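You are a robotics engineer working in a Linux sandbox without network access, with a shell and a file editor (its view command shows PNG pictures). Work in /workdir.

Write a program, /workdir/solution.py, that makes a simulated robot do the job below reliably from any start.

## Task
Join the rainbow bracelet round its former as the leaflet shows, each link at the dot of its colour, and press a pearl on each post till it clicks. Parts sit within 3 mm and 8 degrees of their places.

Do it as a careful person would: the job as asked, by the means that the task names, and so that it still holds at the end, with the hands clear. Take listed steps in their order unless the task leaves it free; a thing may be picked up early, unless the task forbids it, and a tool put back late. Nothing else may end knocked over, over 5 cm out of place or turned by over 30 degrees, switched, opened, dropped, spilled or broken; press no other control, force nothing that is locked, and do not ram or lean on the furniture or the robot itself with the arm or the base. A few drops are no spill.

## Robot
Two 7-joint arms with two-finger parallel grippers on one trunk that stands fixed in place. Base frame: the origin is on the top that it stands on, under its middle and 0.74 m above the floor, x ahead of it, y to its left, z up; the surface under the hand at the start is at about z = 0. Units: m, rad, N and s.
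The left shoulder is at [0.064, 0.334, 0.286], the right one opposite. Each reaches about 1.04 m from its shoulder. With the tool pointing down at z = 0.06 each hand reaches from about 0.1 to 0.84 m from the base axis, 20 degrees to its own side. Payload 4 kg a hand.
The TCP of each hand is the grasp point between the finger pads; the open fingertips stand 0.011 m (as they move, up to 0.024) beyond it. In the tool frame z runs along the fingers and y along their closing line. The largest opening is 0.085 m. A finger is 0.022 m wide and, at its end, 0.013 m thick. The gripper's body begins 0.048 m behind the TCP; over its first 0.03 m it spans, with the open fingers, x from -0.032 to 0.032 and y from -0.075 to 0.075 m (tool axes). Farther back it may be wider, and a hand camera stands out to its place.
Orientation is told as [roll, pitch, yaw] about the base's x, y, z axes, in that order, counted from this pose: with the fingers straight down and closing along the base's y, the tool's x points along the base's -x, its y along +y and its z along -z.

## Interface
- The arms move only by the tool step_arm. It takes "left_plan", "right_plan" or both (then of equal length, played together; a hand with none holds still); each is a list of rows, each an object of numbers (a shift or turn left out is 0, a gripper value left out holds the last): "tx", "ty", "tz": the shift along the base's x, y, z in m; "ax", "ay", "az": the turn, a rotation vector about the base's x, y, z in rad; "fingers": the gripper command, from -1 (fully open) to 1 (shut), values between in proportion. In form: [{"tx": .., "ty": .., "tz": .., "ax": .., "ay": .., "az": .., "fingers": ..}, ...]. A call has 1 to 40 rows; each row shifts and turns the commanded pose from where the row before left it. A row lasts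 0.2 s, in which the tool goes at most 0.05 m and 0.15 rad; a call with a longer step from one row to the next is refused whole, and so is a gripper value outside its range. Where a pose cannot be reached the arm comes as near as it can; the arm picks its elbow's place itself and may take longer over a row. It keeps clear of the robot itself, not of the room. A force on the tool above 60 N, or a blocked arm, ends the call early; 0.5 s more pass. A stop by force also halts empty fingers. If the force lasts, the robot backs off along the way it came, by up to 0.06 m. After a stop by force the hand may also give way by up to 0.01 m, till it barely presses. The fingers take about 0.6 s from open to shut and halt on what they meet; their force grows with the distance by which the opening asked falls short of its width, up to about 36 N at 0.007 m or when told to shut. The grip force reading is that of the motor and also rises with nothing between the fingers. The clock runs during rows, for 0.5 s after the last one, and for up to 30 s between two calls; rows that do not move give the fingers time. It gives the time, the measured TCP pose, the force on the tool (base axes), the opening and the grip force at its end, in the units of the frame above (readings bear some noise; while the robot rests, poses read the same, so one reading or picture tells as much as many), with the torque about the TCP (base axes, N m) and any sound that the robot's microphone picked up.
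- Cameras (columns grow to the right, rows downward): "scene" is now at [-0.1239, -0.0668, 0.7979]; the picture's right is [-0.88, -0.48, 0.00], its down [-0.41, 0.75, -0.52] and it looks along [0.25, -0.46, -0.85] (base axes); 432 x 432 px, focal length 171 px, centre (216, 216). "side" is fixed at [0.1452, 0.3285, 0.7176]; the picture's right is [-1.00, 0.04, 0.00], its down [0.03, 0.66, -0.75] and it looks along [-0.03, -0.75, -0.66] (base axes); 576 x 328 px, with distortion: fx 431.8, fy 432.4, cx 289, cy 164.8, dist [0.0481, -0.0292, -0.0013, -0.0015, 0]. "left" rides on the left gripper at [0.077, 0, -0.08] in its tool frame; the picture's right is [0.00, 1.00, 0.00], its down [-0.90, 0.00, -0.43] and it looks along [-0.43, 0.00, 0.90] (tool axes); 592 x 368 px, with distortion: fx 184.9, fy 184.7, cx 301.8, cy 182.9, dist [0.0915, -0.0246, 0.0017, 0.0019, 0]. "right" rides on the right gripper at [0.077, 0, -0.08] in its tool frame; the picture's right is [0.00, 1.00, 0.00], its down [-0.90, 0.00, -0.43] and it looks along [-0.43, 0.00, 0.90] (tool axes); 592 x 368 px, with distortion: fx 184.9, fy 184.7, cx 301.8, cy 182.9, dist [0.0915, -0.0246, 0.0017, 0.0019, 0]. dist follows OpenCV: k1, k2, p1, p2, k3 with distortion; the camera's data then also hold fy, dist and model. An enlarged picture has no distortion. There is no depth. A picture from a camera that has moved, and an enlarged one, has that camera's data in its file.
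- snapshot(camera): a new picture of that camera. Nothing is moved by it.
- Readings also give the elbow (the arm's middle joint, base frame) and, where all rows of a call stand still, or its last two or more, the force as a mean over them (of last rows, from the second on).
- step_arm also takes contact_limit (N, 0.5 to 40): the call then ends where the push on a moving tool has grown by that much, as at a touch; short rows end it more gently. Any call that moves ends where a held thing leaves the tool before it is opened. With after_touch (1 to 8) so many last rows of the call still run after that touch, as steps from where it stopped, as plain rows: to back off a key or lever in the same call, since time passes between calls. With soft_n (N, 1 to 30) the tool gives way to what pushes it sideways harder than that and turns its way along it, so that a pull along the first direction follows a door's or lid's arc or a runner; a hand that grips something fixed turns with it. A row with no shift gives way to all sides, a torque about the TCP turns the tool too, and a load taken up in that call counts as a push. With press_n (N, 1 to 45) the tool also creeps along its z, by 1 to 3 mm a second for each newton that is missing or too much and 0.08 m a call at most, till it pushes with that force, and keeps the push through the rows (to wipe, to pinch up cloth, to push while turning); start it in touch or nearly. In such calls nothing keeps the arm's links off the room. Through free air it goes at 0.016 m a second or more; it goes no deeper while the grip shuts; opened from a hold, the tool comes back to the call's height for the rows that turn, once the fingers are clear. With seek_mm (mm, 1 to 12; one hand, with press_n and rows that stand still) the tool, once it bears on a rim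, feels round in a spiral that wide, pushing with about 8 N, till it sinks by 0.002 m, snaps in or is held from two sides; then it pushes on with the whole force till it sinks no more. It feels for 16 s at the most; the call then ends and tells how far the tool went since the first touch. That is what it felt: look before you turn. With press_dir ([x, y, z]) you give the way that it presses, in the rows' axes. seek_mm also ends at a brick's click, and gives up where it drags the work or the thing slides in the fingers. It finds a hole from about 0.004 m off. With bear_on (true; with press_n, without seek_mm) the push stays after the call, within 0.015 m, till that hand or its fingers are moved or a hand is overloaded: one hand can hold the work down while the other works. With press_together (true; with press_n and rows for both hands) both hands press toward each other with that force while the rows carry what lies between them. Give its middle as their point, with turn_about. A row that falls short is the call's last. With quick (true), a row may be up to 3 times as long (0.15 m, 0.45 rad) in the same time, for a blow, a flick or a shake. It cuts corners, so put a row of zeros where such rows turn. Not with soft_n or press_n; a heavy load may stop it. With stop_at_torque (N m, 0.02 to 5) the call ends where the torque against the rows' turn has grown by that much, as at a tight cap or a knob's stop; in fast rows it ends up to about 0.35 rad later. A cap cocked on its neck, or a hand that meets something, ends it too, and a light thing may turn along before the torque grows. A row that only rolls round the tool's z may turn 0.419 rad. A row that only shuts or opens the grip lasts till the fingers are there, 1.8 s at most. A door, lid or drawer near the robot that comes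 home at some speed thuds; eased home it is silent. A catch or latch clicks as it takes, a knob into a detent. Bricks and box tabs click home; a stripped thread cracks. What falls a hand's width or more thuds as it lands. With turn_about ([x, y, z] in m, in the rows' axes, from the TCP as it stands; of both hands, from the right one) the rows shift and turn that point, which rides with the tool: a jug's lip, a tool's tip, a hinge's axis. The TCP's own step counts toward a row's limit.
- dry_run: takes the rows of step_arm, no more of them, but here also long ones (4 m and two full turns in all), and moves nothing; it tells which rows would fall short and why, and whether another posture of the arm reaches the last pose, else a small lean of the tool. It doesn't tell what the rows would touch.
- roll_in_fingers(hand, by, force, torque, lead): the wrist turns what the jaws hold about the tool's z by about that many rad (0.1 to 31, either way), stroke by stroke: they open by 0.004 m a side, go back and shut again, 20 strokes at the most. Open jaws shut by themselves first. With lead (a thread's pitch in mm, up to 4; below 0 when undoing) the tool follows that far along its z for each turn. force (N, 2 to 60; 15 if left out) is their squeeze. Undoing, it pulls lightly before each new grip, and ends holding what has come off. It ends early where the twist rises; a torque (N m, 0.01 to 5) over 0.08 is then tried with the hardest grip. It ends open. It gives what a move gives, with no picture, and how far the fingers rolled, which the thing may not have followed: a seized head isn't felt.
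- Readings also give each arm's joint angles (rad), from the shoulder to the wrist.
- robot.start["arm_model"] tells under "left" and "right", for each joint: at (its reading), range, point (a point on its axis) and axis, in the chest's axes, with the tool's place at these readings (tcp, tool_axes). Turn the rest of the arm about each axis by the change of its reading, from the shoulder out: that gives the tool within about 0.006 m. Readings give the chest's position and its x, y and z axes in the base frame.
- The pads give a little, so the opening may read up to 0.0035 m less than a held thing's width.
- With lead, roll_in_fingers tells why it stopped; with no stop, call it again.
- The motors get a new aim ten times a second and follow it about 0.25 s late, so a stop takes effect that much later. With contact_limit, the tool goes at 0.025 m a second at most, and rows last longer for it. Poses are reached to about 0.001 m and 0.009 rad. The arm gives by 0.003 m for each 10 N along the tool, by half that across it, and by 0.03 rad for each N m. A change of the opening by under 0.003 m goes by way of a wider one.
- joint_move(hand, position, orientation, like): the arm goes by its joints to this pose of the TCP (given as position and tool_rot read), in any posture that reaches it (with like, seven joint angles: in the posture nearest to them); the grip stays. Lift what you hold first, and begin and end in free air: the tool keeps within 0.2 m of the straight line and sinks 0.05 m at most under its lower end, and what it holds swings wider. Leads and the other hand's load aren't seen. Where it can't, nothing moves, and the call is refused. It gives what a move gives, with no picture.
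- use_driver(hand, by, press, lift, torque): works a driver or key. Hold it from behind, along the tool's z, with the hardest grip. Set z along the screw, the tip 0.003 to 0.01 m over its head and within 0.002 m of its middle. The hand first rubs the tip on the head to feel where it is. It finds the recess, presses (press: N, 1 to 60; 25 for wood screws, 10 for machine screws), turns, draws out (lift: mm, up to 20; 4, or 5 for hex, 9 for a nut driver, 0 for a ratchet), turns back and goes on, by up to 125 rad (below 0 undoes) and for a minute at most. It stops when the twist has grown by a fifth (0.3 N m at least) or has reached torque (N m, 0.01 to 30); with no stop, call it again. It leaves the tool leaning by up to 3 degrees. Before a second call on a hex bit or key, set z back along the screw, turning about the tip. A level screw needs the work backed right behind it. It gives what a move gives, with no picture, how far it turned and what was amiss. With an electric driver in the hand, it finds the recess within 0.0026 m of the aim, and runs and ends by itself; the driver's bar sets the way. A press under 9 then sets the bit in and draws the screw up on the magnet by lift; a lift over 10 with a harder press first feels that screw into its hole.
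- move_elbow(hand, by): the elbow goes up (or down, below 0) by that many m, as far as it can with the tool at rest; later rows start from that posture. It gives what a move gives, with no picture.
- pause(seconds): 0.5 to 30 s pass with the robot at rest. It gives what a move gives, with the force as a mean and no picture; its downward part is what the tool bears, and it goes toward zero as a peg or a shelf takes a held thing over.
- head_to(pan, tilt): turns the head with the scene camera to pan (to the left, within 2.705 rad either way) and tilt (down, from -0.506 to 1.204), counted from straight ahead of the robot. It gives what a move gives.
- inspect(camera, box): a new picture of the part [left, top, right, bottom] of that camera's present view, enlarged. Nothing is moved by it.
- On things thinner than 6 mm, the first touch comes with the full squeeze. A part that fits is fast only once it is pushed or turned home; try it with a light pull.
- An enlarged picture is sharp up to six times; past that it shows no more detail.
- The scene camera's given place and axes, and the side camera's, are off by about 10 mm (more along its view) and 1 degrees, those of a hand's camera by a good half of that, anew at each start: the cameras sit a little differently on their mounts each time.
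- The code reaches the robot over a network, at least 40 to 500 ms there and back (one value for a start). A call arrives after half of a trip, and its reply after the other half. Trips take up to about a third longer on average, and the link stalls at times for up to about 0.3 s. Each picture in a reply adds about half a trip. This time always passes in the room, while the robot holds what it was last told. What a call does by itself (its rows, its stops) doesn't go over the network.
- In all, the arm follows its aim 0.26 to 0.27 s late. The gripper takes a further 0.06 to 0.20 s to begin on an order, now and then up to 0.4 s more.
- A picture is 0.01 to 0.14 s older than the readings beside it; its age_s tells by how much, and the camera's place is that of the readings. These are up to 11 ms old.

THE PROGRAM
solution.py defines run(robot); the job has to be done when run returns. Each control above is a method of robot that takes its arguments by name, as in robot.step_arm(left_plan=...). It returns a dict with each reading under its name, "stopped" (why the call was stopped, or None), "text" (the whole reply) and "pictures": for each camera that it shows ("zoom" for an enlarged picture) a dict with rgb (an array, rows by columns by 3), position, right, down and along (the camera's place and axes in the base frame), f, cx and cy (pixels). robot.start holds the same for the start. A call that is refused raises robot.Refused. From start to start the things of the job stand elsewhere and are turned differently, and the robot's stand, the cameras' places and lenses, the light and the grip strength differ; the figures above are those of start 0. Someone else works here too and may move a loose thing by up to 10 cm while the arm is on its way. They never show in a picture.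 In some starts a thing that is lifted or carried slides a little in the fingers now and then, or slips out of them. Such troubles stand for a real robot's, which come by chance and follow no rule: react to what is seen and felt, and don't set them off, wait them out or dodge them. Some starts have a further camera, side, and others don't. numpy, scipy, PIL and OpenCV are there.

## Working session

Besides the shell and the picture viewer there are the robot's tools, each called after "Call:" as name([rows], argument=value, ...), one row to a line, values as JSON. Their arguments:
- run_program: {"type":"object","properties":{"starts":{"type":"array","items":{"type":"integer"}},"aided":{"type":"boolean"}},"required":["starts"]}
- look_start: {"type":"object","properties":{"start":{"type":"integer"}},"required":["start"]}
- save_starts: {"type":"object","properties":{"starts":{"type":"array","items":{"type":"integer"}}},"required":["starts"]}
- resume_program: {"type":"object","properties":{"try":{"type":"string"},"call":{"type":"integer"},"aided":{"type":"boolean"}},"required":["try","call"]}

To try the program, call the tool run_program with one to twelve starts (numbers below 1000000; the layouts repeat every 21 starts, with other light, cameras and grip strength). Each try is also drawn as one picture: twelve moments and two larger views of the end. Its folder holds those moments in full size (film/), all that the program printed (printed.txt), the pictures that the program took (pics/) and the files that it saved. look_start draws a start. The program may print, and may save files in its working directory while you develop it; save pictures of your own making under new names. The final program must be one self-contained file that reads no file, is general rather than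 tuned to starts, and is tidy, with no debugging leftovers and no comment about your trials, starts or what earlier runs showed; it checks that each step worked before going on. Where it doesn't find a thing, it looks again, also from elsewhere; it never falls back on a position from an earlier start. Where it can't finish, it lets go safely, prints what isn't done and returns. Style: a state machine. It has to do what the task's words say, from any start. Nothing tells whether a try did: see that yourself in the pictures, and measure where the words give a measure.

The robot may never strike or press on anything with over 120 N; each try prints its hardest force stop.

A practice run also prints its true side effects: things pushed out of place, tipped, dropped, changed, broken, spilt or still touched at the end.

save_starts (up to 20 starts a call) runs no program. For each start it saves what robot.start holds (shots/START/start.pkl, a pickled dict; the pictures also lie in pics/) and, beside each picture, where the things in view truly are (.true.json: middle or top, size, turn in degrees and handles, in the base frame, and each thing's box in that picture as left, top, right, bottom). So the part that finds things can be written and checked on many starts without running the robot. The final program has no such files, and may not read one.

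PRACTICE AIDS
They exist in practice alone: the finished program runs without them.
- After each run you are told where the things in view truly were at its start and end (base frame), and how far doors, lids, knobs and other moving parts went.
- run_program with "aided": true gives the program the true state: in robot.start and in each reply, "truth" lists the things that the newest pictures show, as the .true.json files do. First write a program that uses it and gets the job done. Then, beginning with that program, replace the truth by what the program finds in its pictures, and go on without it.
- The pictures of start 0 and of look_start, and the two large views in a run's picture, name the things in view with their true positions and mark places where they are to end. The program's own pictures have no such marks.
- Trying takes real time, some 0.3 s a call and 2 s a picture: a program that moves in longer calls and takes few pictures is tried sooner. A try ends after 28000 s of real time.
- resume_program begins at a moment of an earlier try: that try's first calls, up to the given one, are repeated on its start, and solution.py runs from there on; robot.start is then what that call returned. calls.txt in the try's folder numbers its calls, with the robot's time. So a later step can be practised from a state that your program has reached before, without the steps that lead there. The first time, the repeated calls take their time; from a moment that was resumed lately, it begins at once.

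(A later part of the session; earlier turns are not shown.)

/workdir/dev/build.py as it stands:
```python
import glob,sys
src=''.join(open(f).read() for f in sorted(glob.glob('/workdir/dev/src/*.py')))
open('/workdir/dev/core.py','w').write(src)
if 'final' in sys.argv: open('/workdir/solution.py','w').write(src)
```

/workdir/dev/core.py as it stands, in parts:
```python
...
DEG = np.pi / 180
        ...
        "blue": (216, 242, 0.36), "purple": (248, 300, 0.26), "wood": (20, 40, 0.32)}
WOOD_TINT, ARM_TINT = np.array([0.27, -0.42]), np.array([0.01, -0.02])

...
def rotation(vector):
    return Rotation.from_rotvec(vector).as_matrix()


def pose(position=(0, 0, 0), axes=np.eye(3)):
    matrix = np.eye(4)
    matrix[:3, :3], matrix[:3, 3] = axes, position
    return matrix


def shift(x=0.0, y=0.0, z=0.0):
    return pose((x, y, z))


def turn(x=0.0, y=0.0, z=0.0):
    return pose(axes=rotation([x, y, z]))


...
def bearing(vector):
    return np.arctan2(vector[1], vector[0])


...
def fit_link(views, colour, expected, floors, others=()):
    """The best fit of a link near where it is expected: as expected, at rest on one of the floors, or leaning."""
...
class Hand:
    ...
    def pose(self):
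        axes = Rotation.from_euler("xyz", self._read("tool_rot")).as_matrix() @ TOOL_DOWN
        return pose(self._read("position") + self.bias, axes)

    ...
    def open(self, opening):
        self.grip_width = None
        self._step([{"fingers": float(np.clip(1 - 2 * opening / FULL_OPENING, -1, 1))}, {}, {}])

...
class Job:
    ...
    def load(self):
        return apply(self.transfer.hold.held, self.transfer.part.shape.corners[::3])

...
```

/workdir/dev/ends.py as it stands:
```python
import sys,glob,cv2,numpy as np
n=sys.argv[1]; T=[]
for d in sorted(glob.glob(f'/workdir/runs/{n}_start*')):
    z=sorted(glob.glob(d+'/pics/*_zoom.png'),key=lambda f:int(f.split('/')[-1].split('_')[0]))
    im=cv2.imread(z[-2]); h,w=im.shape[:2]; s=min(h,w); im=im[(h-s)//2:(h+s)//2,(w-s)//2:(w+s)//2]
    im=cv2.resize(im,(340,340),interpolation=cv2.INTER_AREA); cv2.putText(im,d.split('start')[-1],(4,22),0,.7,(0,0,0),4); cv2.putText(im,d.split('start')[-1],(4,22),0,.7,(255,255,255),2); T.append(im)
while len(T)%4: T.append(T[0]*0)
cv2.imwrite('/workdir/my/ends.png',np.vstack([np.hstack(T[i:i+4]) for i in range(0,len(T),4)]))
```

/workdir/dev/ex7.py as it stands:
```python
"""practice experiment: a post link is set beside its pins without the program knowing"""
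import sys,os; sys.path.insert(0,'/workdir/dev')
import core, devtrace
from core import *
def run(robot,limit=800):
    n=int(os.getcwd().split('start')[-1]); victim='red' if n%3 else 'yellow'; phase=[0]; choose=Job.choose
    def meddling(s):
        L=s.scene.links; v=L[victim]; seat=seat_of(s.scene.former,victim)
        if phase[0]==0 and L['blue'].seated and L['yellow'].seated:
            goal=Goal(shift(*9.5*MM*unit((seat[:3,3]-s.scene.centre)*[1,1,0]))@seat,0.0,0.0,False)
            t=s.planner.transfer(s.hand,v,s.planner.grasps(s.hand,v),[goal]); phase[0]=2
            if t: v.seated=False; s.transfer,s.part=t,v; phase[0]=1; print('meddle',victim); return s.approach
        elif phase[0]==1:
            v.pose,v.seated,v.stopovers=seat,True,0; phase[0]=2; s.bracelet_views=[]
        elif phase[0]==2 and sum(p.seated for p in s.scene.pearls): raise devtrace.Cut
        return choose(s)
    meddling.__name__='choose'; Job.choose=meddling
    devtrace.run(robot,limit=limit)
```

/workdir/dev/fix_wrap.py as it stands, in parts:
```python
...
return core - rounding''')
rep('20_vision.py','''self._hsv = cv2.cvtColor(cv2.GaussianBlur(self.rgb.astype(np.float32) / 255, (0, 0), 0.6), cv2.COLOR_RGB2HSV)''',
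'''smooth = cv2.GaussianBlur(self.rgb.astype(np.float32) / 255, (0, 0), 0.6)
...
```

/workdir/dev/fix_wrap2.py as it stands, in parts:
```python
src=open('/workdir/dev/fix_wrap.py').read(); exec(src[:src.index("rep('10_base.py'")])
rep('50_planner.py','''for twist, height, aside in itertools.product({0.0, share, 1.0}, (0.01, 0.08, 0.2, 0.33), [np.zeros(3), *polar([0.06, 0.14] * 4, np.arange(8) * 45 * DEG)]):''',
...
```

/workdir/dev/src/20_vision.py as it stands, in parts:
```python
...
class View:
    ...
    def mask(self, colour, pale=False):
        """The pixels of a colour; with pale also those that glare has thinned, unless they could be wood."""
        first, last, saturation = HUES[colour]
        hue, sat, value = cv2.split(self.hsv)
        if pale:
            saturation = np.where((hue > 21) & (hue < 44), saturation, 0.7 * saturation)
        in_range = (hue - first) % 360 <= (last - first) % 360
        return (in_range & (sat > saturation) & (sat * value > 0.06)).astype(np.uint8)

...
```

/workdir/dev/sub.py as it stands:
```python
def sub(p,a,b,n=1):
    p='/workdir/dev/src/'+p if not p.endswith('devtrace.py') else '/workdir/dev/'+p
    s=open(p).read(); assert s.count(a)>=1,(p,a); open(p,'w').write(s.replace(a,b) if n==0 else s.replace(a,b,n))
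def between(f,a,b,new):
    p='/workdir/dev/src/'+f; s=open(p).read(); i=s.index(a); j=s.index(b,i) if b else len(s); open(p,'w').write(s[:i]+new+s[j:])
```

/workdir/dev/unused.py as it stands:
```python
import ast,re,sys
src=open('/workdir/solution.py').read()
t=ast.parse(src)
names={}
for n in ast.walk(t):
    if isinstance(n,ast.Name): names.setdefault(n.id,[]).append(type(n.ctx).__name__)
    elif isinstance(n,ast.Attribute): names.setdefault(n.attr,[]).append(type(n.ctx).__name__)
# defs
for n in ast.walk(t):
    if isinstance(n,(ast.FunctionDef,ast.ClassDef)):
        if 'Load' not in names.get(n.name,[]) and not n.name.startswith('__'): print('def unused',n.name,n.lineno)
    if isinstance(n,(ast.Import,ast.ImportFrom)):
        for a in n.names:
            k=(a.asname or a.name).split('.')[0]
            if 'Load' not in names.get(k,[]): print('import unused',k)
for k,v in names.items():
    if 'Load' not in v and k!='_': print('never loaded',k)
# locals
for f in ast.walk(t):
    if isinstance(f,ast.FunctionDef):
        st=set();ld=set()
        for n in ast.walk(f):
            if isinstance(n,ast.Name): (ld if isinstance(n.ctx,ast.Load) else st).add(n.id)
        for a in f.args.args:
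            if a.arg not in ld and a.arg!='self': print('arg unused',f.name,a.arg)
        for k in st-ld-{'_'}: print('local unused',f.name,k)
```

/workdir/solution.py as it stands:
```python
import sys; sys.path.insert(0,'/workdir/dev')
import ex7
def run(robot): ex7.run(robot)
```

View /workdir/my/a.png

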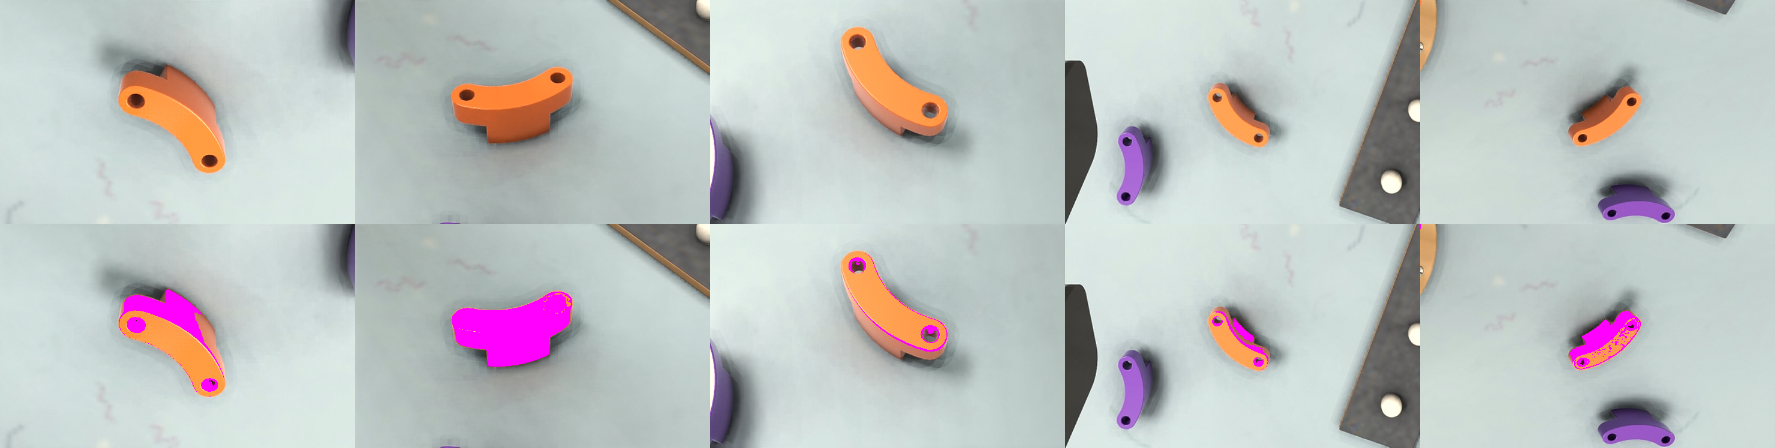

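```bash
cd /workdir/dev; cp -r src hist/src_051; python3 - <<'E'
from sub import *
sub('20_vision.py','''        hue, sat, value = cv2.split(self.hsv)
        if pale:
''','''        hue, sat, value = cv2.split(self.hsv)
        if colour == "orange":  # It turns yellowish where the light overdrives the red channel.
            last = np.where(np.maximum(self.raw[..., 0], self.rgb[..., 0]) >= 248, OVERDRIVEN_ORANGE, last)
        if pale:
''')
sub('10_base.py','''WOOD_TINT, ARM_TINT =''','''OVERDRIVEN_ORANGE = 33
WOOD_TINT, ARM_TINT =''')
E
python3 build.py; cat > t84.py <<'E'
from load import *
import core,glob,time
V,F=load('051',214)
exp=pose(np.array([.2772,-.4072,0]),rotation(np.array([0,0,-75.5*DEG])))
off=shift(.003,-.002,0)@exp@turn(z=.3)
for o in (25,33):
    core.OVERDRIVEN_ORANGE=o
    f=fit_link([V[110],V[111],V[112]],'orange',shift(0,0,0)@pose(np.array([.29,-.41,0]),rotation(np.array([0,0,.3]))),np.array([0,.002]))
    print(o,round(f.score,2),np.round(f.pose[:3,3]*1e3,1),round(bearing(f.pose[:3,0])/DEG,1),flush=True)
# how the mask changes over many pictures
worst=[]
for d in sorted(glob.glob('/workdir/runs/051_start*'))+sorted(glob.glob('/workdir/runs/040_start*'))[:6]:
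    n,s=d.split('/')[-1].split('_start')
    try: V,F=load(n,s)
    except Exception as e: print(d,e); continue
    ch=[]
    for i,v in enumerate(V[:70]):
        core.OVERDRIVEN_ORANGE=25; a=v.mask('orange'); core.OVERDRIVEN_ORANGE=33; b=v.mask('orange')
        ch.append((int(b.sum()-a.sum()),i,v,b-a))
    ch.sort(key=lambda c:-c[0]); print(n,s,[c[:2] for c in ch[:5]],flush=True)
    worst+= [c for c in ch[:2] if c[0]>30]
ims=[]
for c in worst[:12]:
    a=cv2.resize(c[2].rgb,(592,368)).copy(); a[cv2.resize(c[3],(592,368))>0]=(255,0,255); ims.append(cv2.resize(a,None,fx=.6,fy=.6))
while len(ims)%4: ims.append(ims[0]*0)
cv2.imwrite('/workdir/my/a.png',np.vstack([np.hstack(ims[k:k+4]) for k in range(0,len(ims),4)])[...,::-1])
E
timeout 200 python3 t84.py
```

```text
25 0.31 [ 277.6 -406.3   21.2] -75.2
33 0.78 [ 2.774e+02 -4.062e+02  3.000e-01] -75.3
051 211 [(1168, 20), (82, 64), (13, 46), (5, 31), (3, 12)]
051 213 [(0, 0), (0, 1), (0, 2), (0, 3), (0, 4)]
051 214 [(10830, 41), (9993, 26), (6394, 42), (6391, 34), (5397, 27)]
051 215 [(8548, 38), (54, 24), (0, 0), (0, 1), (0, 2)]
051 227 [(6958, 31), (1442, 56), (207, 58), (130, 8), (105, 55)]
051 349784 [(10507, 60), (6291, 61), (3508, 24), (3421, 22), (3285, 9)]
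040 100 [(0, 0), (0, 1), (0, 2), (0, 3), (0, 4)]
040 101 [(0, 0), (0, 1), (0, 2), (0, 3), (0, 4)]
040 102 [(23, 19), (1, 52), (0, 0), (0, 1), (0, 2)]
040 122 [(0, 0), (0, 1), (0, 2), (0, 3), (0, 4)]
040 89 [(0, 0), (0, 1), (0, 2), (0, 3), (0, 4)]
040 90 [(0, 0), (0, 1), (0, 2), (0, 3), (0, 4)]
```

View /workdir/my/a.png

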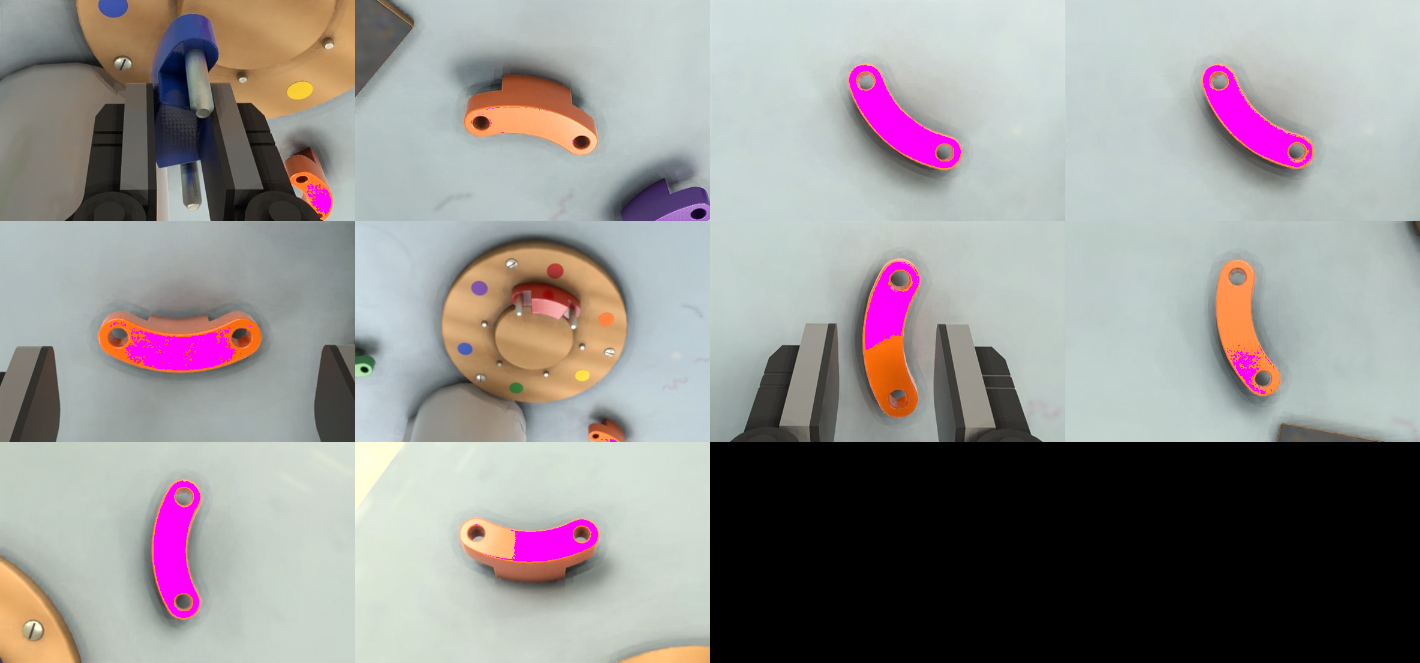

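```bash
cd /workdir; python3 dev/build.py final; awk 'length>120' solution.py | wc -l; python3 dev/unused.py; python3 -c "import ast;ast.parse(open('solution.py').read())"; wc -l solution.py; grep -n "open(\|pickle\|truth\|MOST_SECONDS" solution.py; head -30 solution.py; cp solution.py dev/hist/solution_052.py
```

```text
0
2405 solution.py
1082:    def open(self, opening):
1087:        self.open(0.0)
1935:MOST_ATTEMPTS, MOST_TROUBLES, MOST_CALIBRATIONS, MOST_SECONDS = 48, 60, 8, 3000
1980:        return self.troubles < MOST_TROUBLES and self.hand.readings["time"] - self.robot.start["time"] < MOST_SECONDS
2046:        hand.open(opening)
2195:            hand.open(hold.grip.width + PLAY)
2253:        hand.open(hold.grip.width + PLAY)
2380:        hand.open(hand.opening + PLAY)
2390:                hand.open(hand.opening + PLAY)
"""Builds the rainbow bracelet on its former and caps each post with a pearl.

The job is a state machine (class Job). One hand does the work, the other is parked. The hand's
camera is calibrated on the former's dots. Every part is located by fitting its shape to the
edges in enlarged pictures: before the pick, again in the fingers, and once more where it was put.
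"""
import contextlib
import functools
import itertools
from collections import Counter, namedtuple

import cv2
import numpy as np
from scipy.optimize import least_squares
from scipy.spatial.transform import Rotation

MM = 0.001
DEG = np.pi / 180
UP = np.array([0.0, 0.0, 1.0])

# The kit. Seen from above, the colours run clockwise round the former.
RING_COLOURS = ("red", "orange", "yellow", "green", "blue", "purple")
POST_COLOURS = ("red", "yellow", "blue")
LEAFLET_ORDER = ("blue", "yellow", "orange", "green", "purple")
RING_RADIUS = 36 * MM
CHORD_RADIUS = RING_RADIUS * np.cos(30 * DEG)
DOT_RING, DOT_RADIUS = 52 * MM, 5.5 * MM
DISC_RADIUS, DISC_HEIGHT = 66 * MM, 12.3 * MM
BOSS_RADIUS, BOSS_HEIGHT = 27.5 * MM, 6 * MM
PIN_HEIGHT = 3 * MM
```

Call:
run_program(starts=[736637,565786,324006,190490,736467,165402,39175,566734,937162,899228], aided=false)

```text
start 736637: the program ran to its end; ended at 709 s after 344 calls; force stops 0; side effects: none; picture: runs/052_start736637/film.png
truly, at the start (base frame, m): bracelet link middle [0.206, -0.489, 0.011], turned 32.0 degrees; bracelet link middle [0.132, -0.195, 0.015], turned 56.0 degrees; bracelet link middle [-0.005, -0.222, 0.011], turned -115.0 degrees; bracelet link middle [0.304, -0.384, 0.015], turned 95.0 degrees; bracelet link middle [0.424, -0.474, 0.011], turned 45.0 degrees; pearl cap middle [0.204, -0.162, 0.011], turned -43.0 degrees; pearl cap middle [0.241, -0.196, 0.011], turned -43.0 degrees; pearl cap middle [0.277, -0.23, 0.011], turned -43.0 degrees; pearl cap middle [0.313, -0.265, 0.011], turned -43.0 degrees; pearl cap middle [0.35, -0.299, 0.011], turned -43.0 degrees; pearl cap middle [0.386, -0.333, 0.011], turned -43.0 degrees; rainbow bracelet leaflet middle [0.451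, -0.151, 0.133], turned -53.0 degrees; starter link middle [0.179, -0.316, 0.027], turned 45.0 degrees
truly, at the end (base frame, m): bracelet link middle [0.188, -0.349, 0.023], turned -15.0 degrees; bracelet link middle [0.165, -0.372, 0.027], turned -75.0 degrees; bracelet link middle [0.132, -0.363, 0.023], turned -135.0 degrees; bracelet link middle [0.123, -0.331, 0.027], turned 165.0 degrees; bracelet link middle [0.147, -0.307, 0.023], turned 104.0 degrees; pearl cap middle [0.19, -0.33, 0.039], turned 3.0 degrees; pearl cap middle [0.165, -0.305, 0.039], turned -28.0 degrees; pearl cap middle [0.147, -0.374, 0.039], turned -148.0 degrees; pearl cap middle [0.121, -0.349, 0.039], turned -10.0 degrees; pearl cap middle [0.13, -0.314, 0.039], turned -149.0 degrees; pearl cap middle [0.181, -0.365, 0.039], turned -88.0 degrees; starter link middle [0.18, -0.316, 0.027], turned 44.0 degrees; felt pearl pad middle [0.295, -0.248, 0.003], turned -43.0 degrees; rainbow bracelet leaflet middle [0.451, -0.151, 0.133], turned -53.0 degrees
The bracelet is finished.

start 565786: the program ran to its end; ended at 845 s after 429 calls; force stops 0; side effects: none; picture: runs/052_start565786/film.png
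truly, at the start (base frame, m): bracelet link middle [0.186, -0.41, 0.011], turned 17.0 degrees; bracelet link middle [0.1, -0.077, 0.015], turned 50.0 degrees; bracelet link middle [0.038, -0.086, 0.011], turned -148.0 degrees; bracelet link middle [0.237, -0.349, 0.015], turned 85.0 degrees; bracelet link middle [0.273, -0.482, 0.011], turned 57.0 degrees; pearl cap middle [0.201, -0.157, 0.011], turned -49.0 degrees; pearl cap middle [0.233, -0.195, 0.011], turned -49.0 degrees; pearl cap middle [0.266, -0.232, 0.011], turned -49.0 degrees; pearl cap middle [0.299, -0.27, 0.011], turned -49.0 degrees; pearl cap middle [0.331, -0.308, 0.011], turned -49.0 degrees; pearl cap middle [0.364, -0.346, 0.011], turned -49.0 degrees; rainbow bracelet leaflet middle [0.328, 0.002, 0.133], turned -51.0 degrees
truly, at the end (base frame, m): bracelet link middle [0.188, -0.277, 0.023], turned -15.0 degrees; bracelet link middle [0.164, -0.301, 0.027], turned -75.0 degrees; bracelet link middle [0.132, -0.293, 0.023], turned -135.0 degrees; bracelet link middle [0.123, -0.26, 0.027], turned 166.0 degrees; bracelet link middle [0.147, -0.236, 0.023], turned 105.0 degrees; pearl cap middle [0.121, -0.278, 0.039], turned 26.0 degrees; pearl cap middle [0.19, -0.259, 0.039], turned 163.0 degrees; pearl cap middle [0.146, -0.304, 0.039], turned -154.0 degrees; pearl cap middle [0.13, -0.243, 0.039], turned -63.0 degrees; pearl cap middle [0.181, -0.294, 0.039], turned -95.0 degrees; pearl cap middle [0.165, -0.234, 0.039], turned -124.0 degrees; starter link middle [0.179, -0.245, 0.027], turned 45.0 degrees; felt pearl pad middle [0.282, -0.251, 0.003], turned -49.0 degrees; rainbow bracelet leaflet middle [0.328, 0.002, 0.133], turned -51.0 degrees
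carry: the part has slipped from its grip
The bracelet is finished.

start 324006: the program ran to its end; ended at 666 s after 344 calls; force stops 0; side effects: none; picture: runs/052_start324006/film.png
truly, at the start (base frame, m): bracelet link middle [0.143, -0.385, 0.011], turned 21.0 degrees; bracelet link middle [0.079, -0.162, 0.015], turned 33.0 degrees; bracelet link middle [-0.003, -0.251, 0.011], turned -115.0 degrees; bracelet link middle [0.293, -0.375, 0.015], turned 90.0 degrees; bracelet link middle [0.313, -0.473, 0.011], turned 25.0 degrees; pearl cap middle [0.218, -0.154, 0.011], turned -47.0 degrees; pearl cap middle [0.252, -0.19, 0.011], turned -47.0 degrees; pearl cap middle [0.286, -0.227, 0.011], turned -47.0 degrees; pearl cap middle [0.32, -0.264, 0.011], turned -47.0 degrees; pearl cap middle [0.354, -0.301, 0.011], turned -47.0 degrees; pearl cap middle [0.387, -0.338, 0.011], turned -47.0 degrees; rainbow bracelet leaflet middle [0.324, 0.005, 0.133], turned -40.0 degrees; felt pearl pad middle [0.303, -0.246, 0.003], turned -47.0 degrees
truly, at the end (base frame, m): bracelet link middle [0.188, -0.277, 0.023], turned -14.0 degrees; bracelet link middle [0.165, -0.301, 0.027], turned -76.0 degrees; bracelet link middle [0.132, -0.292, 0.023], turned -134.0 degrees; bracelet link middle [0.123, -0.26, 0.027], turned 165.0 degrees; bracelet link middle [0.147, -0.236, 0.023], turned 106.0 degrees; pearl cap middle [0.13, -0.244, 0.039], turned 28.0 degrees; pearl cap middle [0.121, -0.278, 0.039], turned 27.0 degrees; pearl cap middle [0.147, -0.303, 0.039], turned -4.0 degrees; pearl cap middle [0.182, -0.294, 0.039], turned -6.0 degrees; pearl cap middle [0.165, -0.234, 0.039], turned -4.0 degrees; pearl cap middle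 [0.19, -0.259, 0.039], turned -33.0 degrees; starter link middle [0.18, -0.245, 0.027], turned 44.0 degrees; felt pearl pad middle [0.303, -0.246, 0.003], turned -47.0 degrees; rainbow bracelet leaflet middle [0.324, 0.005, 0.133], turned -40.0 degrees
pick: the part has slipped from its grip
recover: stopped in row 1 (right hand): the held thing left the tool; the commanded pose is now the measured one
The bracelet is finished.

start 190490: the program ran to its end; ended at 1848 s after 841 calls; force stops 0; side effects: none; picture: runs/052_start190490/film.png
truly, at the start (base frame, m): bracelet link middle [0.206, -0.489, 0.011], turned 32.0 degrees; bracelet link middle [0.132, -0.195, 0.015], turned 56.0 degrees; bracelet link middle [-0.005, -0.222, 0.011], turned -115.0 degrees; bracelet link middle [0.304, -0.384, 0.015], turned 95.0 degrees; bracelet link middle [0.424, -0.474, 0.011], turned 45.0 degrees; pearl cap middle [0.204, -0.162, 0.011], turned -43.0 degrees; pearl cap middle [0.241, -0.196, 0.011], turned -43.0 degrees; pearl cap middle [0.277, -0.23, 0.011], turned -43.0 degrees; pearl cap middle [0.313, -0.265, 0.011], turned -43.0 degrees; pearl cap middle [0.35, -0.299, 0.011], turned -43.0 degrees; pearl cap middle [0.386, -0.333, 0.011], turned -43.0 degrees; rainbow bracelet leaflet middle [0.451, -0.151, 0.133], turned -53.0 degrees; felt pearl pad middle [0.295, -0.248, 0.003], turned -43.0 degrees; starter link middle [0.179, -0.316, 0.027], turned 45.0 degrees
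truly, at the end (base frame, m): bracelet link middle [0.188, -0.349, 0.023], turned -14.0 degrees; bracelet link middle [0.165, -0.372, 0.027], turned -75.0 degrees; bracelet link middle [0.132, -0.364, 0.023], turned -135.0 degrees; bracelet link middle [0.123, -0.331, 0.027], turned 165.0 degrees; bracelet link middle [0.147, -0.307, 0.023], turned 105.0 degrees; pearl cap middle [0.19, -0.33, 0.039], turned 0.0 degrees; pearl cap middle [0.165, -0.305, 0.039], turned -29.0 degrees; pearl cap middle [0.147, -0.374, 0.039], turned -148.0 degrees; pearl cap middle [0.121, -0.349, 0.039], turned -26.0 degrees; pearl cap middle [0.13, -0.314, 0.039], turned -147.0 degrees; pearl cap middle [0.181, -0.365, 0.039], turned -88.0 degrees; starter link middle [0.18, -0.316, 0.027], turned 44.0 degrees; felt pearl pad middle [0.295, -0.248, 0.003], turned -43.0 degrees; rainbow bracelet leaflet middle [0.451, -0.151, 0.133], turned -53.0 degrees
carry: the part has slipped from its grip
carry: the part has slipped from its grip
recover: stopped in row 1 (right hand): the held thing left the tool; the commanded pose is now the measured one
the orange part isn't in its seat
the yellow part isn't in its seat
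The bracelet is finished.

start 736467: the program ran to its end; ended at 3066 s after 1553 calls; force stops 0; side effects: none; picture: runs/052_start736467/film.png
truly, at the start (base frame, m): bracelet link middle [0.143, -0.385, 0.011], turned 21.0 degrees; bracelet link middle [0.079, -0.162, 0.015], turned 33.0 degrees; bracelet link middle [-0.003, -0.251, 0.011], turned -115.0 degrees; bracelet link middle [0.293, -0.375, 0.015], turned 90.0 degrees; bracelet link middle [0.313, -0.473, 0.011], turned 25.0 degrees; pearl cap middle [0.218, -0.154, 0.011], turned -47.0 degrees; pearl cap middle [0.252, -0.19, 0.011], turned -47.0 degrees; pearl cap middle [0.286, -0.227, 0.011], turned -47.0 degrees; pearl cap middle [0.32, -0.264, 0.011], turned -47.0 degrees; pearl cap middle [0.354, -0.301, 0.011], turned -47.0 degrees; pearl cap middle [0.387, -0.338, 0.011], turned -47.0 degrees; rainbow bracelet leaflet middle [0.324, 0.005, 0.133], turned -40.0 degrees
truly, at the end (base frame, m): bracelet link middle [0.188, -0.277, 0.023], turned -15.0 degrees; bracelet link middle [0.165, -0.301, 0.027], turned -75.0 degrees; bracelet link middle [0.132, -0.292, 0.023], turned -135.0 degrees; bracelet link middle [0.123, -0.26, 0.027], turned 165.0 degrees; bracelet link middle [0.147, -0.236, 0.023], turned 105.0 degrees; pearl cap middle [0.13, -0.243, 0.039], turned 56.0 degrees; pearl cap middle [0.121, -0.278, 0.039], turned 28.0 degrees; pearl cap middle [0.147, -0.303, 0.039], turned -6.0 degrees; pearl cap middle [0.108, -0.359, 0.006], turned -118.0 degrees; pearl cap middle [0.181, -0.294, 0.039], turned 30.0 degrees; pearl cap middle [0.165, -0.234, 0.039], turned -33.0 degrees; starter link middle [0.18, -0.245, 0.027], turned 45.0 degrees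; felt pearl pad middle [0.303, -0.246, 0.003], turned -47.0 degrees; rainbow bracelet leaflet middle [0.324, 0.005, 0.133], turned -40.0 degrees
carry: the part has slipped from its grip
recover: stopped in row 1 (right hand): the held thing left the tool; the commanded pose is now the measured one
carry: the part has slipped from its grip
drag: the fingers can't get at the pearl part
drag: the fingers can't get at the pearl part
drag: the fingers can't get at the pearl part
drag: the fingers can't get at the pearl part
drag: the fingers can't get at the pearl part
drag: the fingers can't get at the pearl part
drag: the fingers can't get at the pearl part
drag: the fingers can't get at the pearl part
drag: the fingers can't get at the pearl part
drag: the fingers can't get at the pearl part
drag: the fingers can't get at the pearl part
drag: the fingers can't get at the pearl part
drag: the fingers can't get at the pearl part
drag: the fingers can't get at the pearl part
drag: the fingers can't get at the pearl part
drag: the fingers can't get at the pearl part
drag: the fingers can't get at the pearl part
drag: the fingers can't get at the pearl part
drag: the fingers can't get at the pearl part
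drag: the fingers can't get at the pearl part
Not done: pearl 2

start 165402: the program ran to its end; ended at 502 s after 262 calls; force stops 0; side effects: none; picture: runs/052_start165402/film.png
truly, at the start (base frame, m): bracelet link middle [0.314, -0.389, 0.011], turned 18.0 degrees; bracelet link middle [0.103, -0.157, 0.015], turned 50.0 degrees; bracelet link middle [0.039, -0.215, 0.011], turned -91.0 degrees; bracelet link middle [0.264, -0.3, 0.015], turned 33.0 degrees; bracelet link middle [0.221, -0.368, 0.011], turned 85.0 degrees; pearl cap middle [0.189, -0.121, 0.011], turned -50.0 degrees; pearl cap middle [0.221, -0.16, 0.011], turned -50.0 degrees; pearl cap middle [0.254, -0.198, 0.011], turned -50.0 degrees; pearl cap middle [0.286, -0.236, 0.011], turned -50.0 degrees; pearl cap middle [0.318, -0.274, 0.011], turned -50.0 degrees; rainbow bracelet leaflet middle [0.319, 0.021, 0.133], turned -54.0 degrees
truly, at the end (base frame, m): bracelet link middle [0.188, -0.278, 0.023], turned -15.0 degrees; bracelet link middle [0.164, -0.301, 0.027], turned -75.0 degrees; bracelet link middle [0.132, -0.293, 0.023], turned -136.0 degrees; bracelet link middle [0.123, -0.26, 0.027], turned 166.0 degrees; bracelet link middle [0.147, -0.236, 0.023], turned 104.0 degrees; pearl cap middle [0.19, -0.26, 0.039], turned -6.0 degrees; pearl cap middle [0.165, -0.234, 0.039], turned -66.0 degrees; pearl cap middle [0.13, -0.243, 0.039], turned -4.0 degrees; pearl cap middle [0.121, -0.278, 0.039], turned -94.0 degrees; pearl cap middle [0.146, -0.304, 0.039], turned -155.0 degrees; pearl cap middle [0.181, -0.294, 0.039], turned -65.0 degrees; starter link middle [0.179, -0.245, 0.027], turned 45.0 degrees; felt pearl pad middle [0.237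, -0.179, 0.003], turned -50.0 degrees; rainbow bracelet leaflet middle [0.319, 0.021, 0.133], turned -54.0 degrees
The bracelet is finished.

start 39175: the program ran to its end; ended at 771 s after 409 calls; force stops 0; side effects: none; picture: runs/052_start39175/film.png
truly, at the start (base frame, m): bracelet link middle [0.27, -0.371, 0.011], turned 48.0 degrees; bracelet link middle [0.064, -0.085, 0.015], turned 62.0 degrees; bracelet link middle [0.011, -0.218, 0.011], turned -148.0 degrees; bracelet link middle [0.286, -0.297, 0.015], turned 75.0 degrees; bracelet link middle [0.211, -0.502, 0.011], turned 63.0 degrees; pearl cap middle [0.145, -0.062, 0.011], turned -46.0 degrees; pearl cap middle [0.18, -0.098, 0.011], turned -46.0 degrees; pearl cap middle [0.215, -0.134, 0.011], turned -46.0 degrees; pearl cap middle [0.249, -0.17, 0.011], turned -46.0 degrees; pearl cap middle [0.284, -0.206, 0.011], turned -46.0 degrees; pearl cap middle [0.319, -0.242, 0.011], turned -46.0 degrees; rainbow bracelet leaflet middle [0.369, 0.001, 0.133], turned -60.0 degrees; felt pearl pad middle [0.232, -0.152, 0.003], turned -46.0 degrees
truly, at the end (base frame, m): bracelet link middle [0.188, -0.278, 0.023], turned -14.0 degrees; bracelet link middle [0.164, -0.301, 0.027], turned -75.0 degrees; bracelet link middle [0.132, -0.293, 0.023], turned -135.0 degrees; bracelet link middle [0.123, -0.26, 0.027], turned 166.0 degrees; bracelet link middle [0.147, -0.237, 0.023], turned 105.0 degrees; pearl cap middle [0.19, -0.26, 0.039], turned 7.0 degrees; pearl cap middle [0.165, -0.234, 0.039], turned -61.0 degrees; pearl cap middle [0.13, -0.243, 0.039], turned 1.0 degrees; pearl cap middle [0.121, -0.278, 0.039], turned 30.0 degrees; pearl cap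 middle [0.146, -0.304, 0.039], turned -151.0 degrees; pearl cap middle [0.181, -0.295, 0.039], turned -91.0 degrees; starter link middle [0.179, -0.245, 0.027], turned 45.0 degrees; felt pearl pad middle [0.232, -0.152, 0.003], turned -46.0 degrees; rainbow bracelet leaflet middle [0.369, 0.001, 0.133], turned -60.0 degrees
carry: the part has slipped from its grip
pick: the fingers did not close on the pearl part as planned
The bracelet is finished.

start 566734: the program ran to its end; ended at 461 s after 258 calls; force stops 0; side effects: none; picture: runs/052_start566734/film.png
truly, at the start (base frame, m): bracelet link middle [0.185, -0.427, 0.011], turned 55.0 degrees; bracelet link middle [0.085, -0.111, 0.015], turned 73.0 degrees; bracelet link middle [0.033, -0.195, 0.011], turned -141.0 degrees; bracelet link middle [0.253, -0.339, 0.015], turned 79.0 degrees; bracelet link middle [0.316, -0.373, 0.011], turned 65.0 degrees; pearl cap middle [0.216, -0.143, 0.011], turned -46.0 degrees; pearl cap middle [0.25, -0.179, 0.011], turned -46.0 degrees; pearl cap middle [0.285, -0.215, 0.011], turned -46.0 degrees; pearl cap middle [0.32, -0.251, 0.011], turned -46.0 degrees; pearl cap middle [0.355, -0.287, 0.011], turned -46.0 degrees; pearl cap middle [0.389, -0.323, 0.011], turned -46.0 degrees; rainbow bracelet leaflet middle [0.38, -0.023, 0.133], turned -44.0 degrees; felt pearl pad middle [0.303, -0.233, 0.003], turned -46.0 degrees; starter link middle [0.179, -0.245, 0.027], turned 45.0 degrees
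truly, at the end (base frame, m): bracelet link middle [0.188, -0.278, 0.023], turned -16.0 degrees; bracelet link middle [0.164, -0.301, 0.027], turned -75.0 degrees; bracelet link middle [0.132, -0.293, 0.023], turned -135.0 degrees; bracelet link middle [0.123, -0.26, 0.027], turned 165.0 degrees; bracelet link middle [0.147, -0.236, 0.023], turned 105.0 degrees; pearl cap middle [0.13, -0.243, 0.039], turned -2.0 degrees; pearl cap middle [0.121, -0.278, 0.039], turned -1.0 degrees; pearl cap middle [0.146, -0.304, 0.039], turned -32.0 degrees; pearl cap middle [0.181, -0.295, 0.039], turned -62.0 degrees; pearl cap middle [0.165, -0.234, 0.039], turned -90.0 degrees; pearl cap middle [0.191, -0.26, 0.039], turned -62.0 degrees; starter link middle [0.18, -0.245, 0.027], turned 45.0 degrees; felt pearl pad middle [0.303, -0.233, 0.003], turned -46.0 degrees; rainbow bracelet leaflet middle [0.38, -0.023, 0.133], turned -44.0 degrees
The bracelet is finished.

start 937162: the program ran to its end; ended at 647 s after 332 calls; force stops 0; side effects: none; picture: runs/052_start937162/film.png
truly, at the start (base frame, m): bracelet link middle [0.245, -0.377, 0.011], turned 32.0 degrees; bracelet link middle [0.072, -0.116, 0.015], turned 64.0 degrees; bracelet link middle [0.004, -0.224, 0.011], turned -159.0 degrees; bracelet link middle [0.352, -0.363, 0.015], turned 87.0 degrees; bracelet link middle [0.324, -0.458, 0.011], turned 25.0 degrees; pearl cap middle [0.162, -0.084, 0.011], turned -49.0 degrees; pearl cap middle [0.195, -0.121, 0.011], turned -49.0 degrees; pearl cap middle [0.228, -0.159, 0.011], turned -49.0 degrees; pearl cap middle [0.26, -0.197, 0.011], turned -49.0 degrees; pearl cap middle [0.293, -0.235, 0.011], turned -49.0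 degrees; pearl cap middle [0.325, -0.273, 0.011], turned -49.0 degrees; rainbow bracelet leaflet middle [0.445, -0.148, 0.133], turned -48.0 degrees; felt pearl pad middle [0.244, -0.178, 0.003], turned -49.0 degrees
truly, at the end (base frame, m): bracelet link middle [0.188, -0.277, 0.023], turned -16.0 degrees; bracelet link middle [0.164, -0.301, 0.027], turned -75.0 degrees; bracelet link middle [0.132, -0.292, 0.023], turned -136.0 degrees; bracelet link middle [0.123, -0.26, 0.027], turned 165.0 degrees; bracelet link middle [0.147, -0.236, 0.023], turned 104.0 degrees; pearl cap middle [0.191, -0.259, 0.039], turned -126.0 degrees; pearl cap middle [0.165, -0.234, 0.039], turned -94.0 degrees; pearl cap middle [0.121, -0.278, 0.039], turned -123.0 degrees; pearl cap middle [0.13, -0.243, 0.039], turned 26.0 degrees; pearl cap middle [0.146, -0.303, 0.039], turned 27.0 degrees; pearl cap middle [0.181, -0.294, 0.039], turned 28.0 degrees; starter link middle [0.18, -0.245, 0.027], turned 46.0 degrees; felt pearl pad middle [0.244, -0.178, 0.003], turned -49.0 degrees; rainbow bracelet leaflet middle [0.445, -0.148, 0.133], turned -48.0 degrees
The bracelet is finished.

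start 899228: the program ran to its end; ended at 457 s after 251 calls; force stops 0; side effects: none; picture: runs/052_start899228/film.png
truly, at the start (base frame, m): bracelet link middle [0.457, 0.209, 0.011], turned 178.0 degrees; bracelet link middle [0.315, -0.125, 0.015], turned -179.0 degrees; bracelet link middle [0.401, -0.165, 0.011], turned 24.0 degrees; bracelet link middle [0.406, 0.191, 0.015], turned -137.0 degrees; bracelet link middle [0.423, 0.285, 0.011], turned -145.0 degrees; pearl cap middle [0.317, -0.039, 0.011], turned 91.0 degrees; pearl cap middle [0.316, 0.011, 0.011], turned 91.0 degrees; pearl cap middle [0.315, 0.061, 0.011], turned 91.0 degrees; pearl cap middle [0.314, 0.111, 0.011], turned 91.0 degrees; pearl cap middle [0.313, 0.161, 0.011], turned 91.0 degrees; pearl cap middle [0.312, 0.211, 0.011], turned 91.0 degrees; starter link middle [0.396, 0.05, 0.027], turned -180.0 degrees; rainbow bracelet leaflet middle [0.169, -0.023, 0.133], turned 89.0 degrees; felt pearl pad middle [0.315, 0.086, 0.003], turned 91.0 degrees
truly, at the end (base frame, m): bracelet link middle [0.414, 0.079, 0.023], turned 120.0 degrees; bracelet link middle [0.447, 0.079, 0.027], turned 60.0 degrees; bracelet link middle [0.464, 0.051, 0.023], turned 0.0 degrees; bracelet link middle [0.447, 0.021, 0.027], turned -59.0 degrees; bracelet link middle [0.414, 0.021, 0.023], turned -119.0 degrees; pearl cap middle [0.43, 0.014, 0.039], turned 93.0 degrees; pearl cap middle [0.399, 0.032, 0.039], turned 31.0 degrees; pearl cap middle [0.399, 0.068, 0.039], turned 91.0 degrees; pearl cap middle [0.43, 0.086, 0.039], turned 92.0 degrees; pearl cap middle [0.461, 0.068, 0.039], turned 32.0 degrees; pearl cap middle [0.461, 0.032, 0.039], turned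 33.0 degrees; starter link middle [0.397, 0.05, 0.027], turned 180.0 degrees; rainbow bracelet leaflet middle [0.169, -0.023, 0.133], turned 89.0 degrees; felt pearl pad middle [0.315, 0.086, 0.003], turned 91.0 degrees; sealed paste pot middle [0.0, 0.55, 0.042], turned 90.0 degrees; masking tape roll middle [-0.02, 0.45, 0.012], turned 90.0 degrees
The bracelet is finished.
```

```bash
cd /workdir; cmp solution.py dev/hist/solution_052.py && echo same; timeout 30 python3 dev/ends.py 052
```

```text
same
```

View /workdir/my/ends.png

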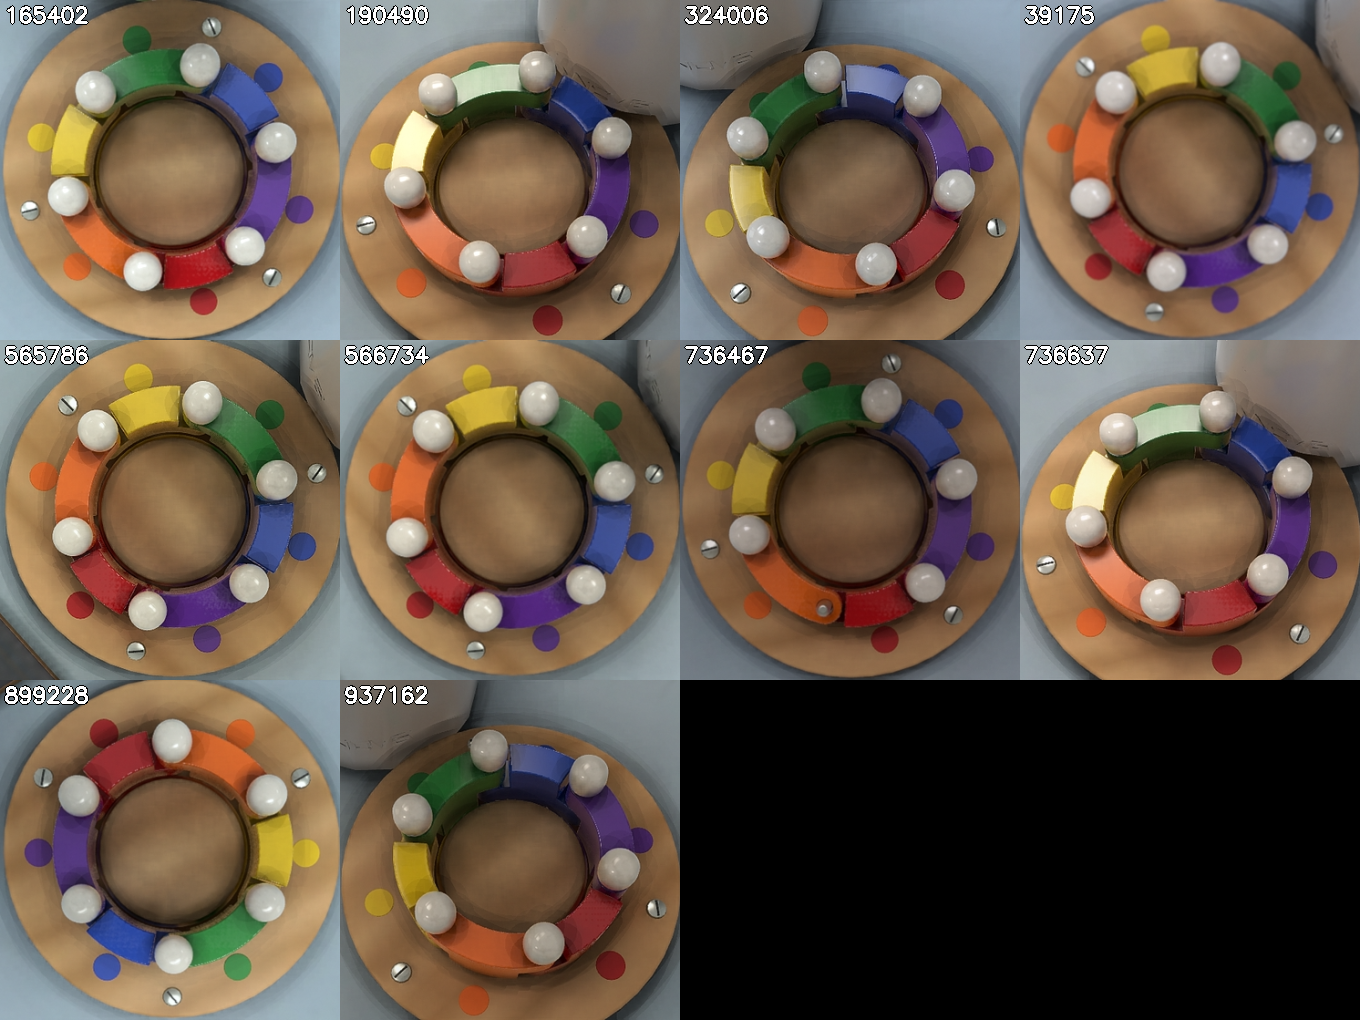

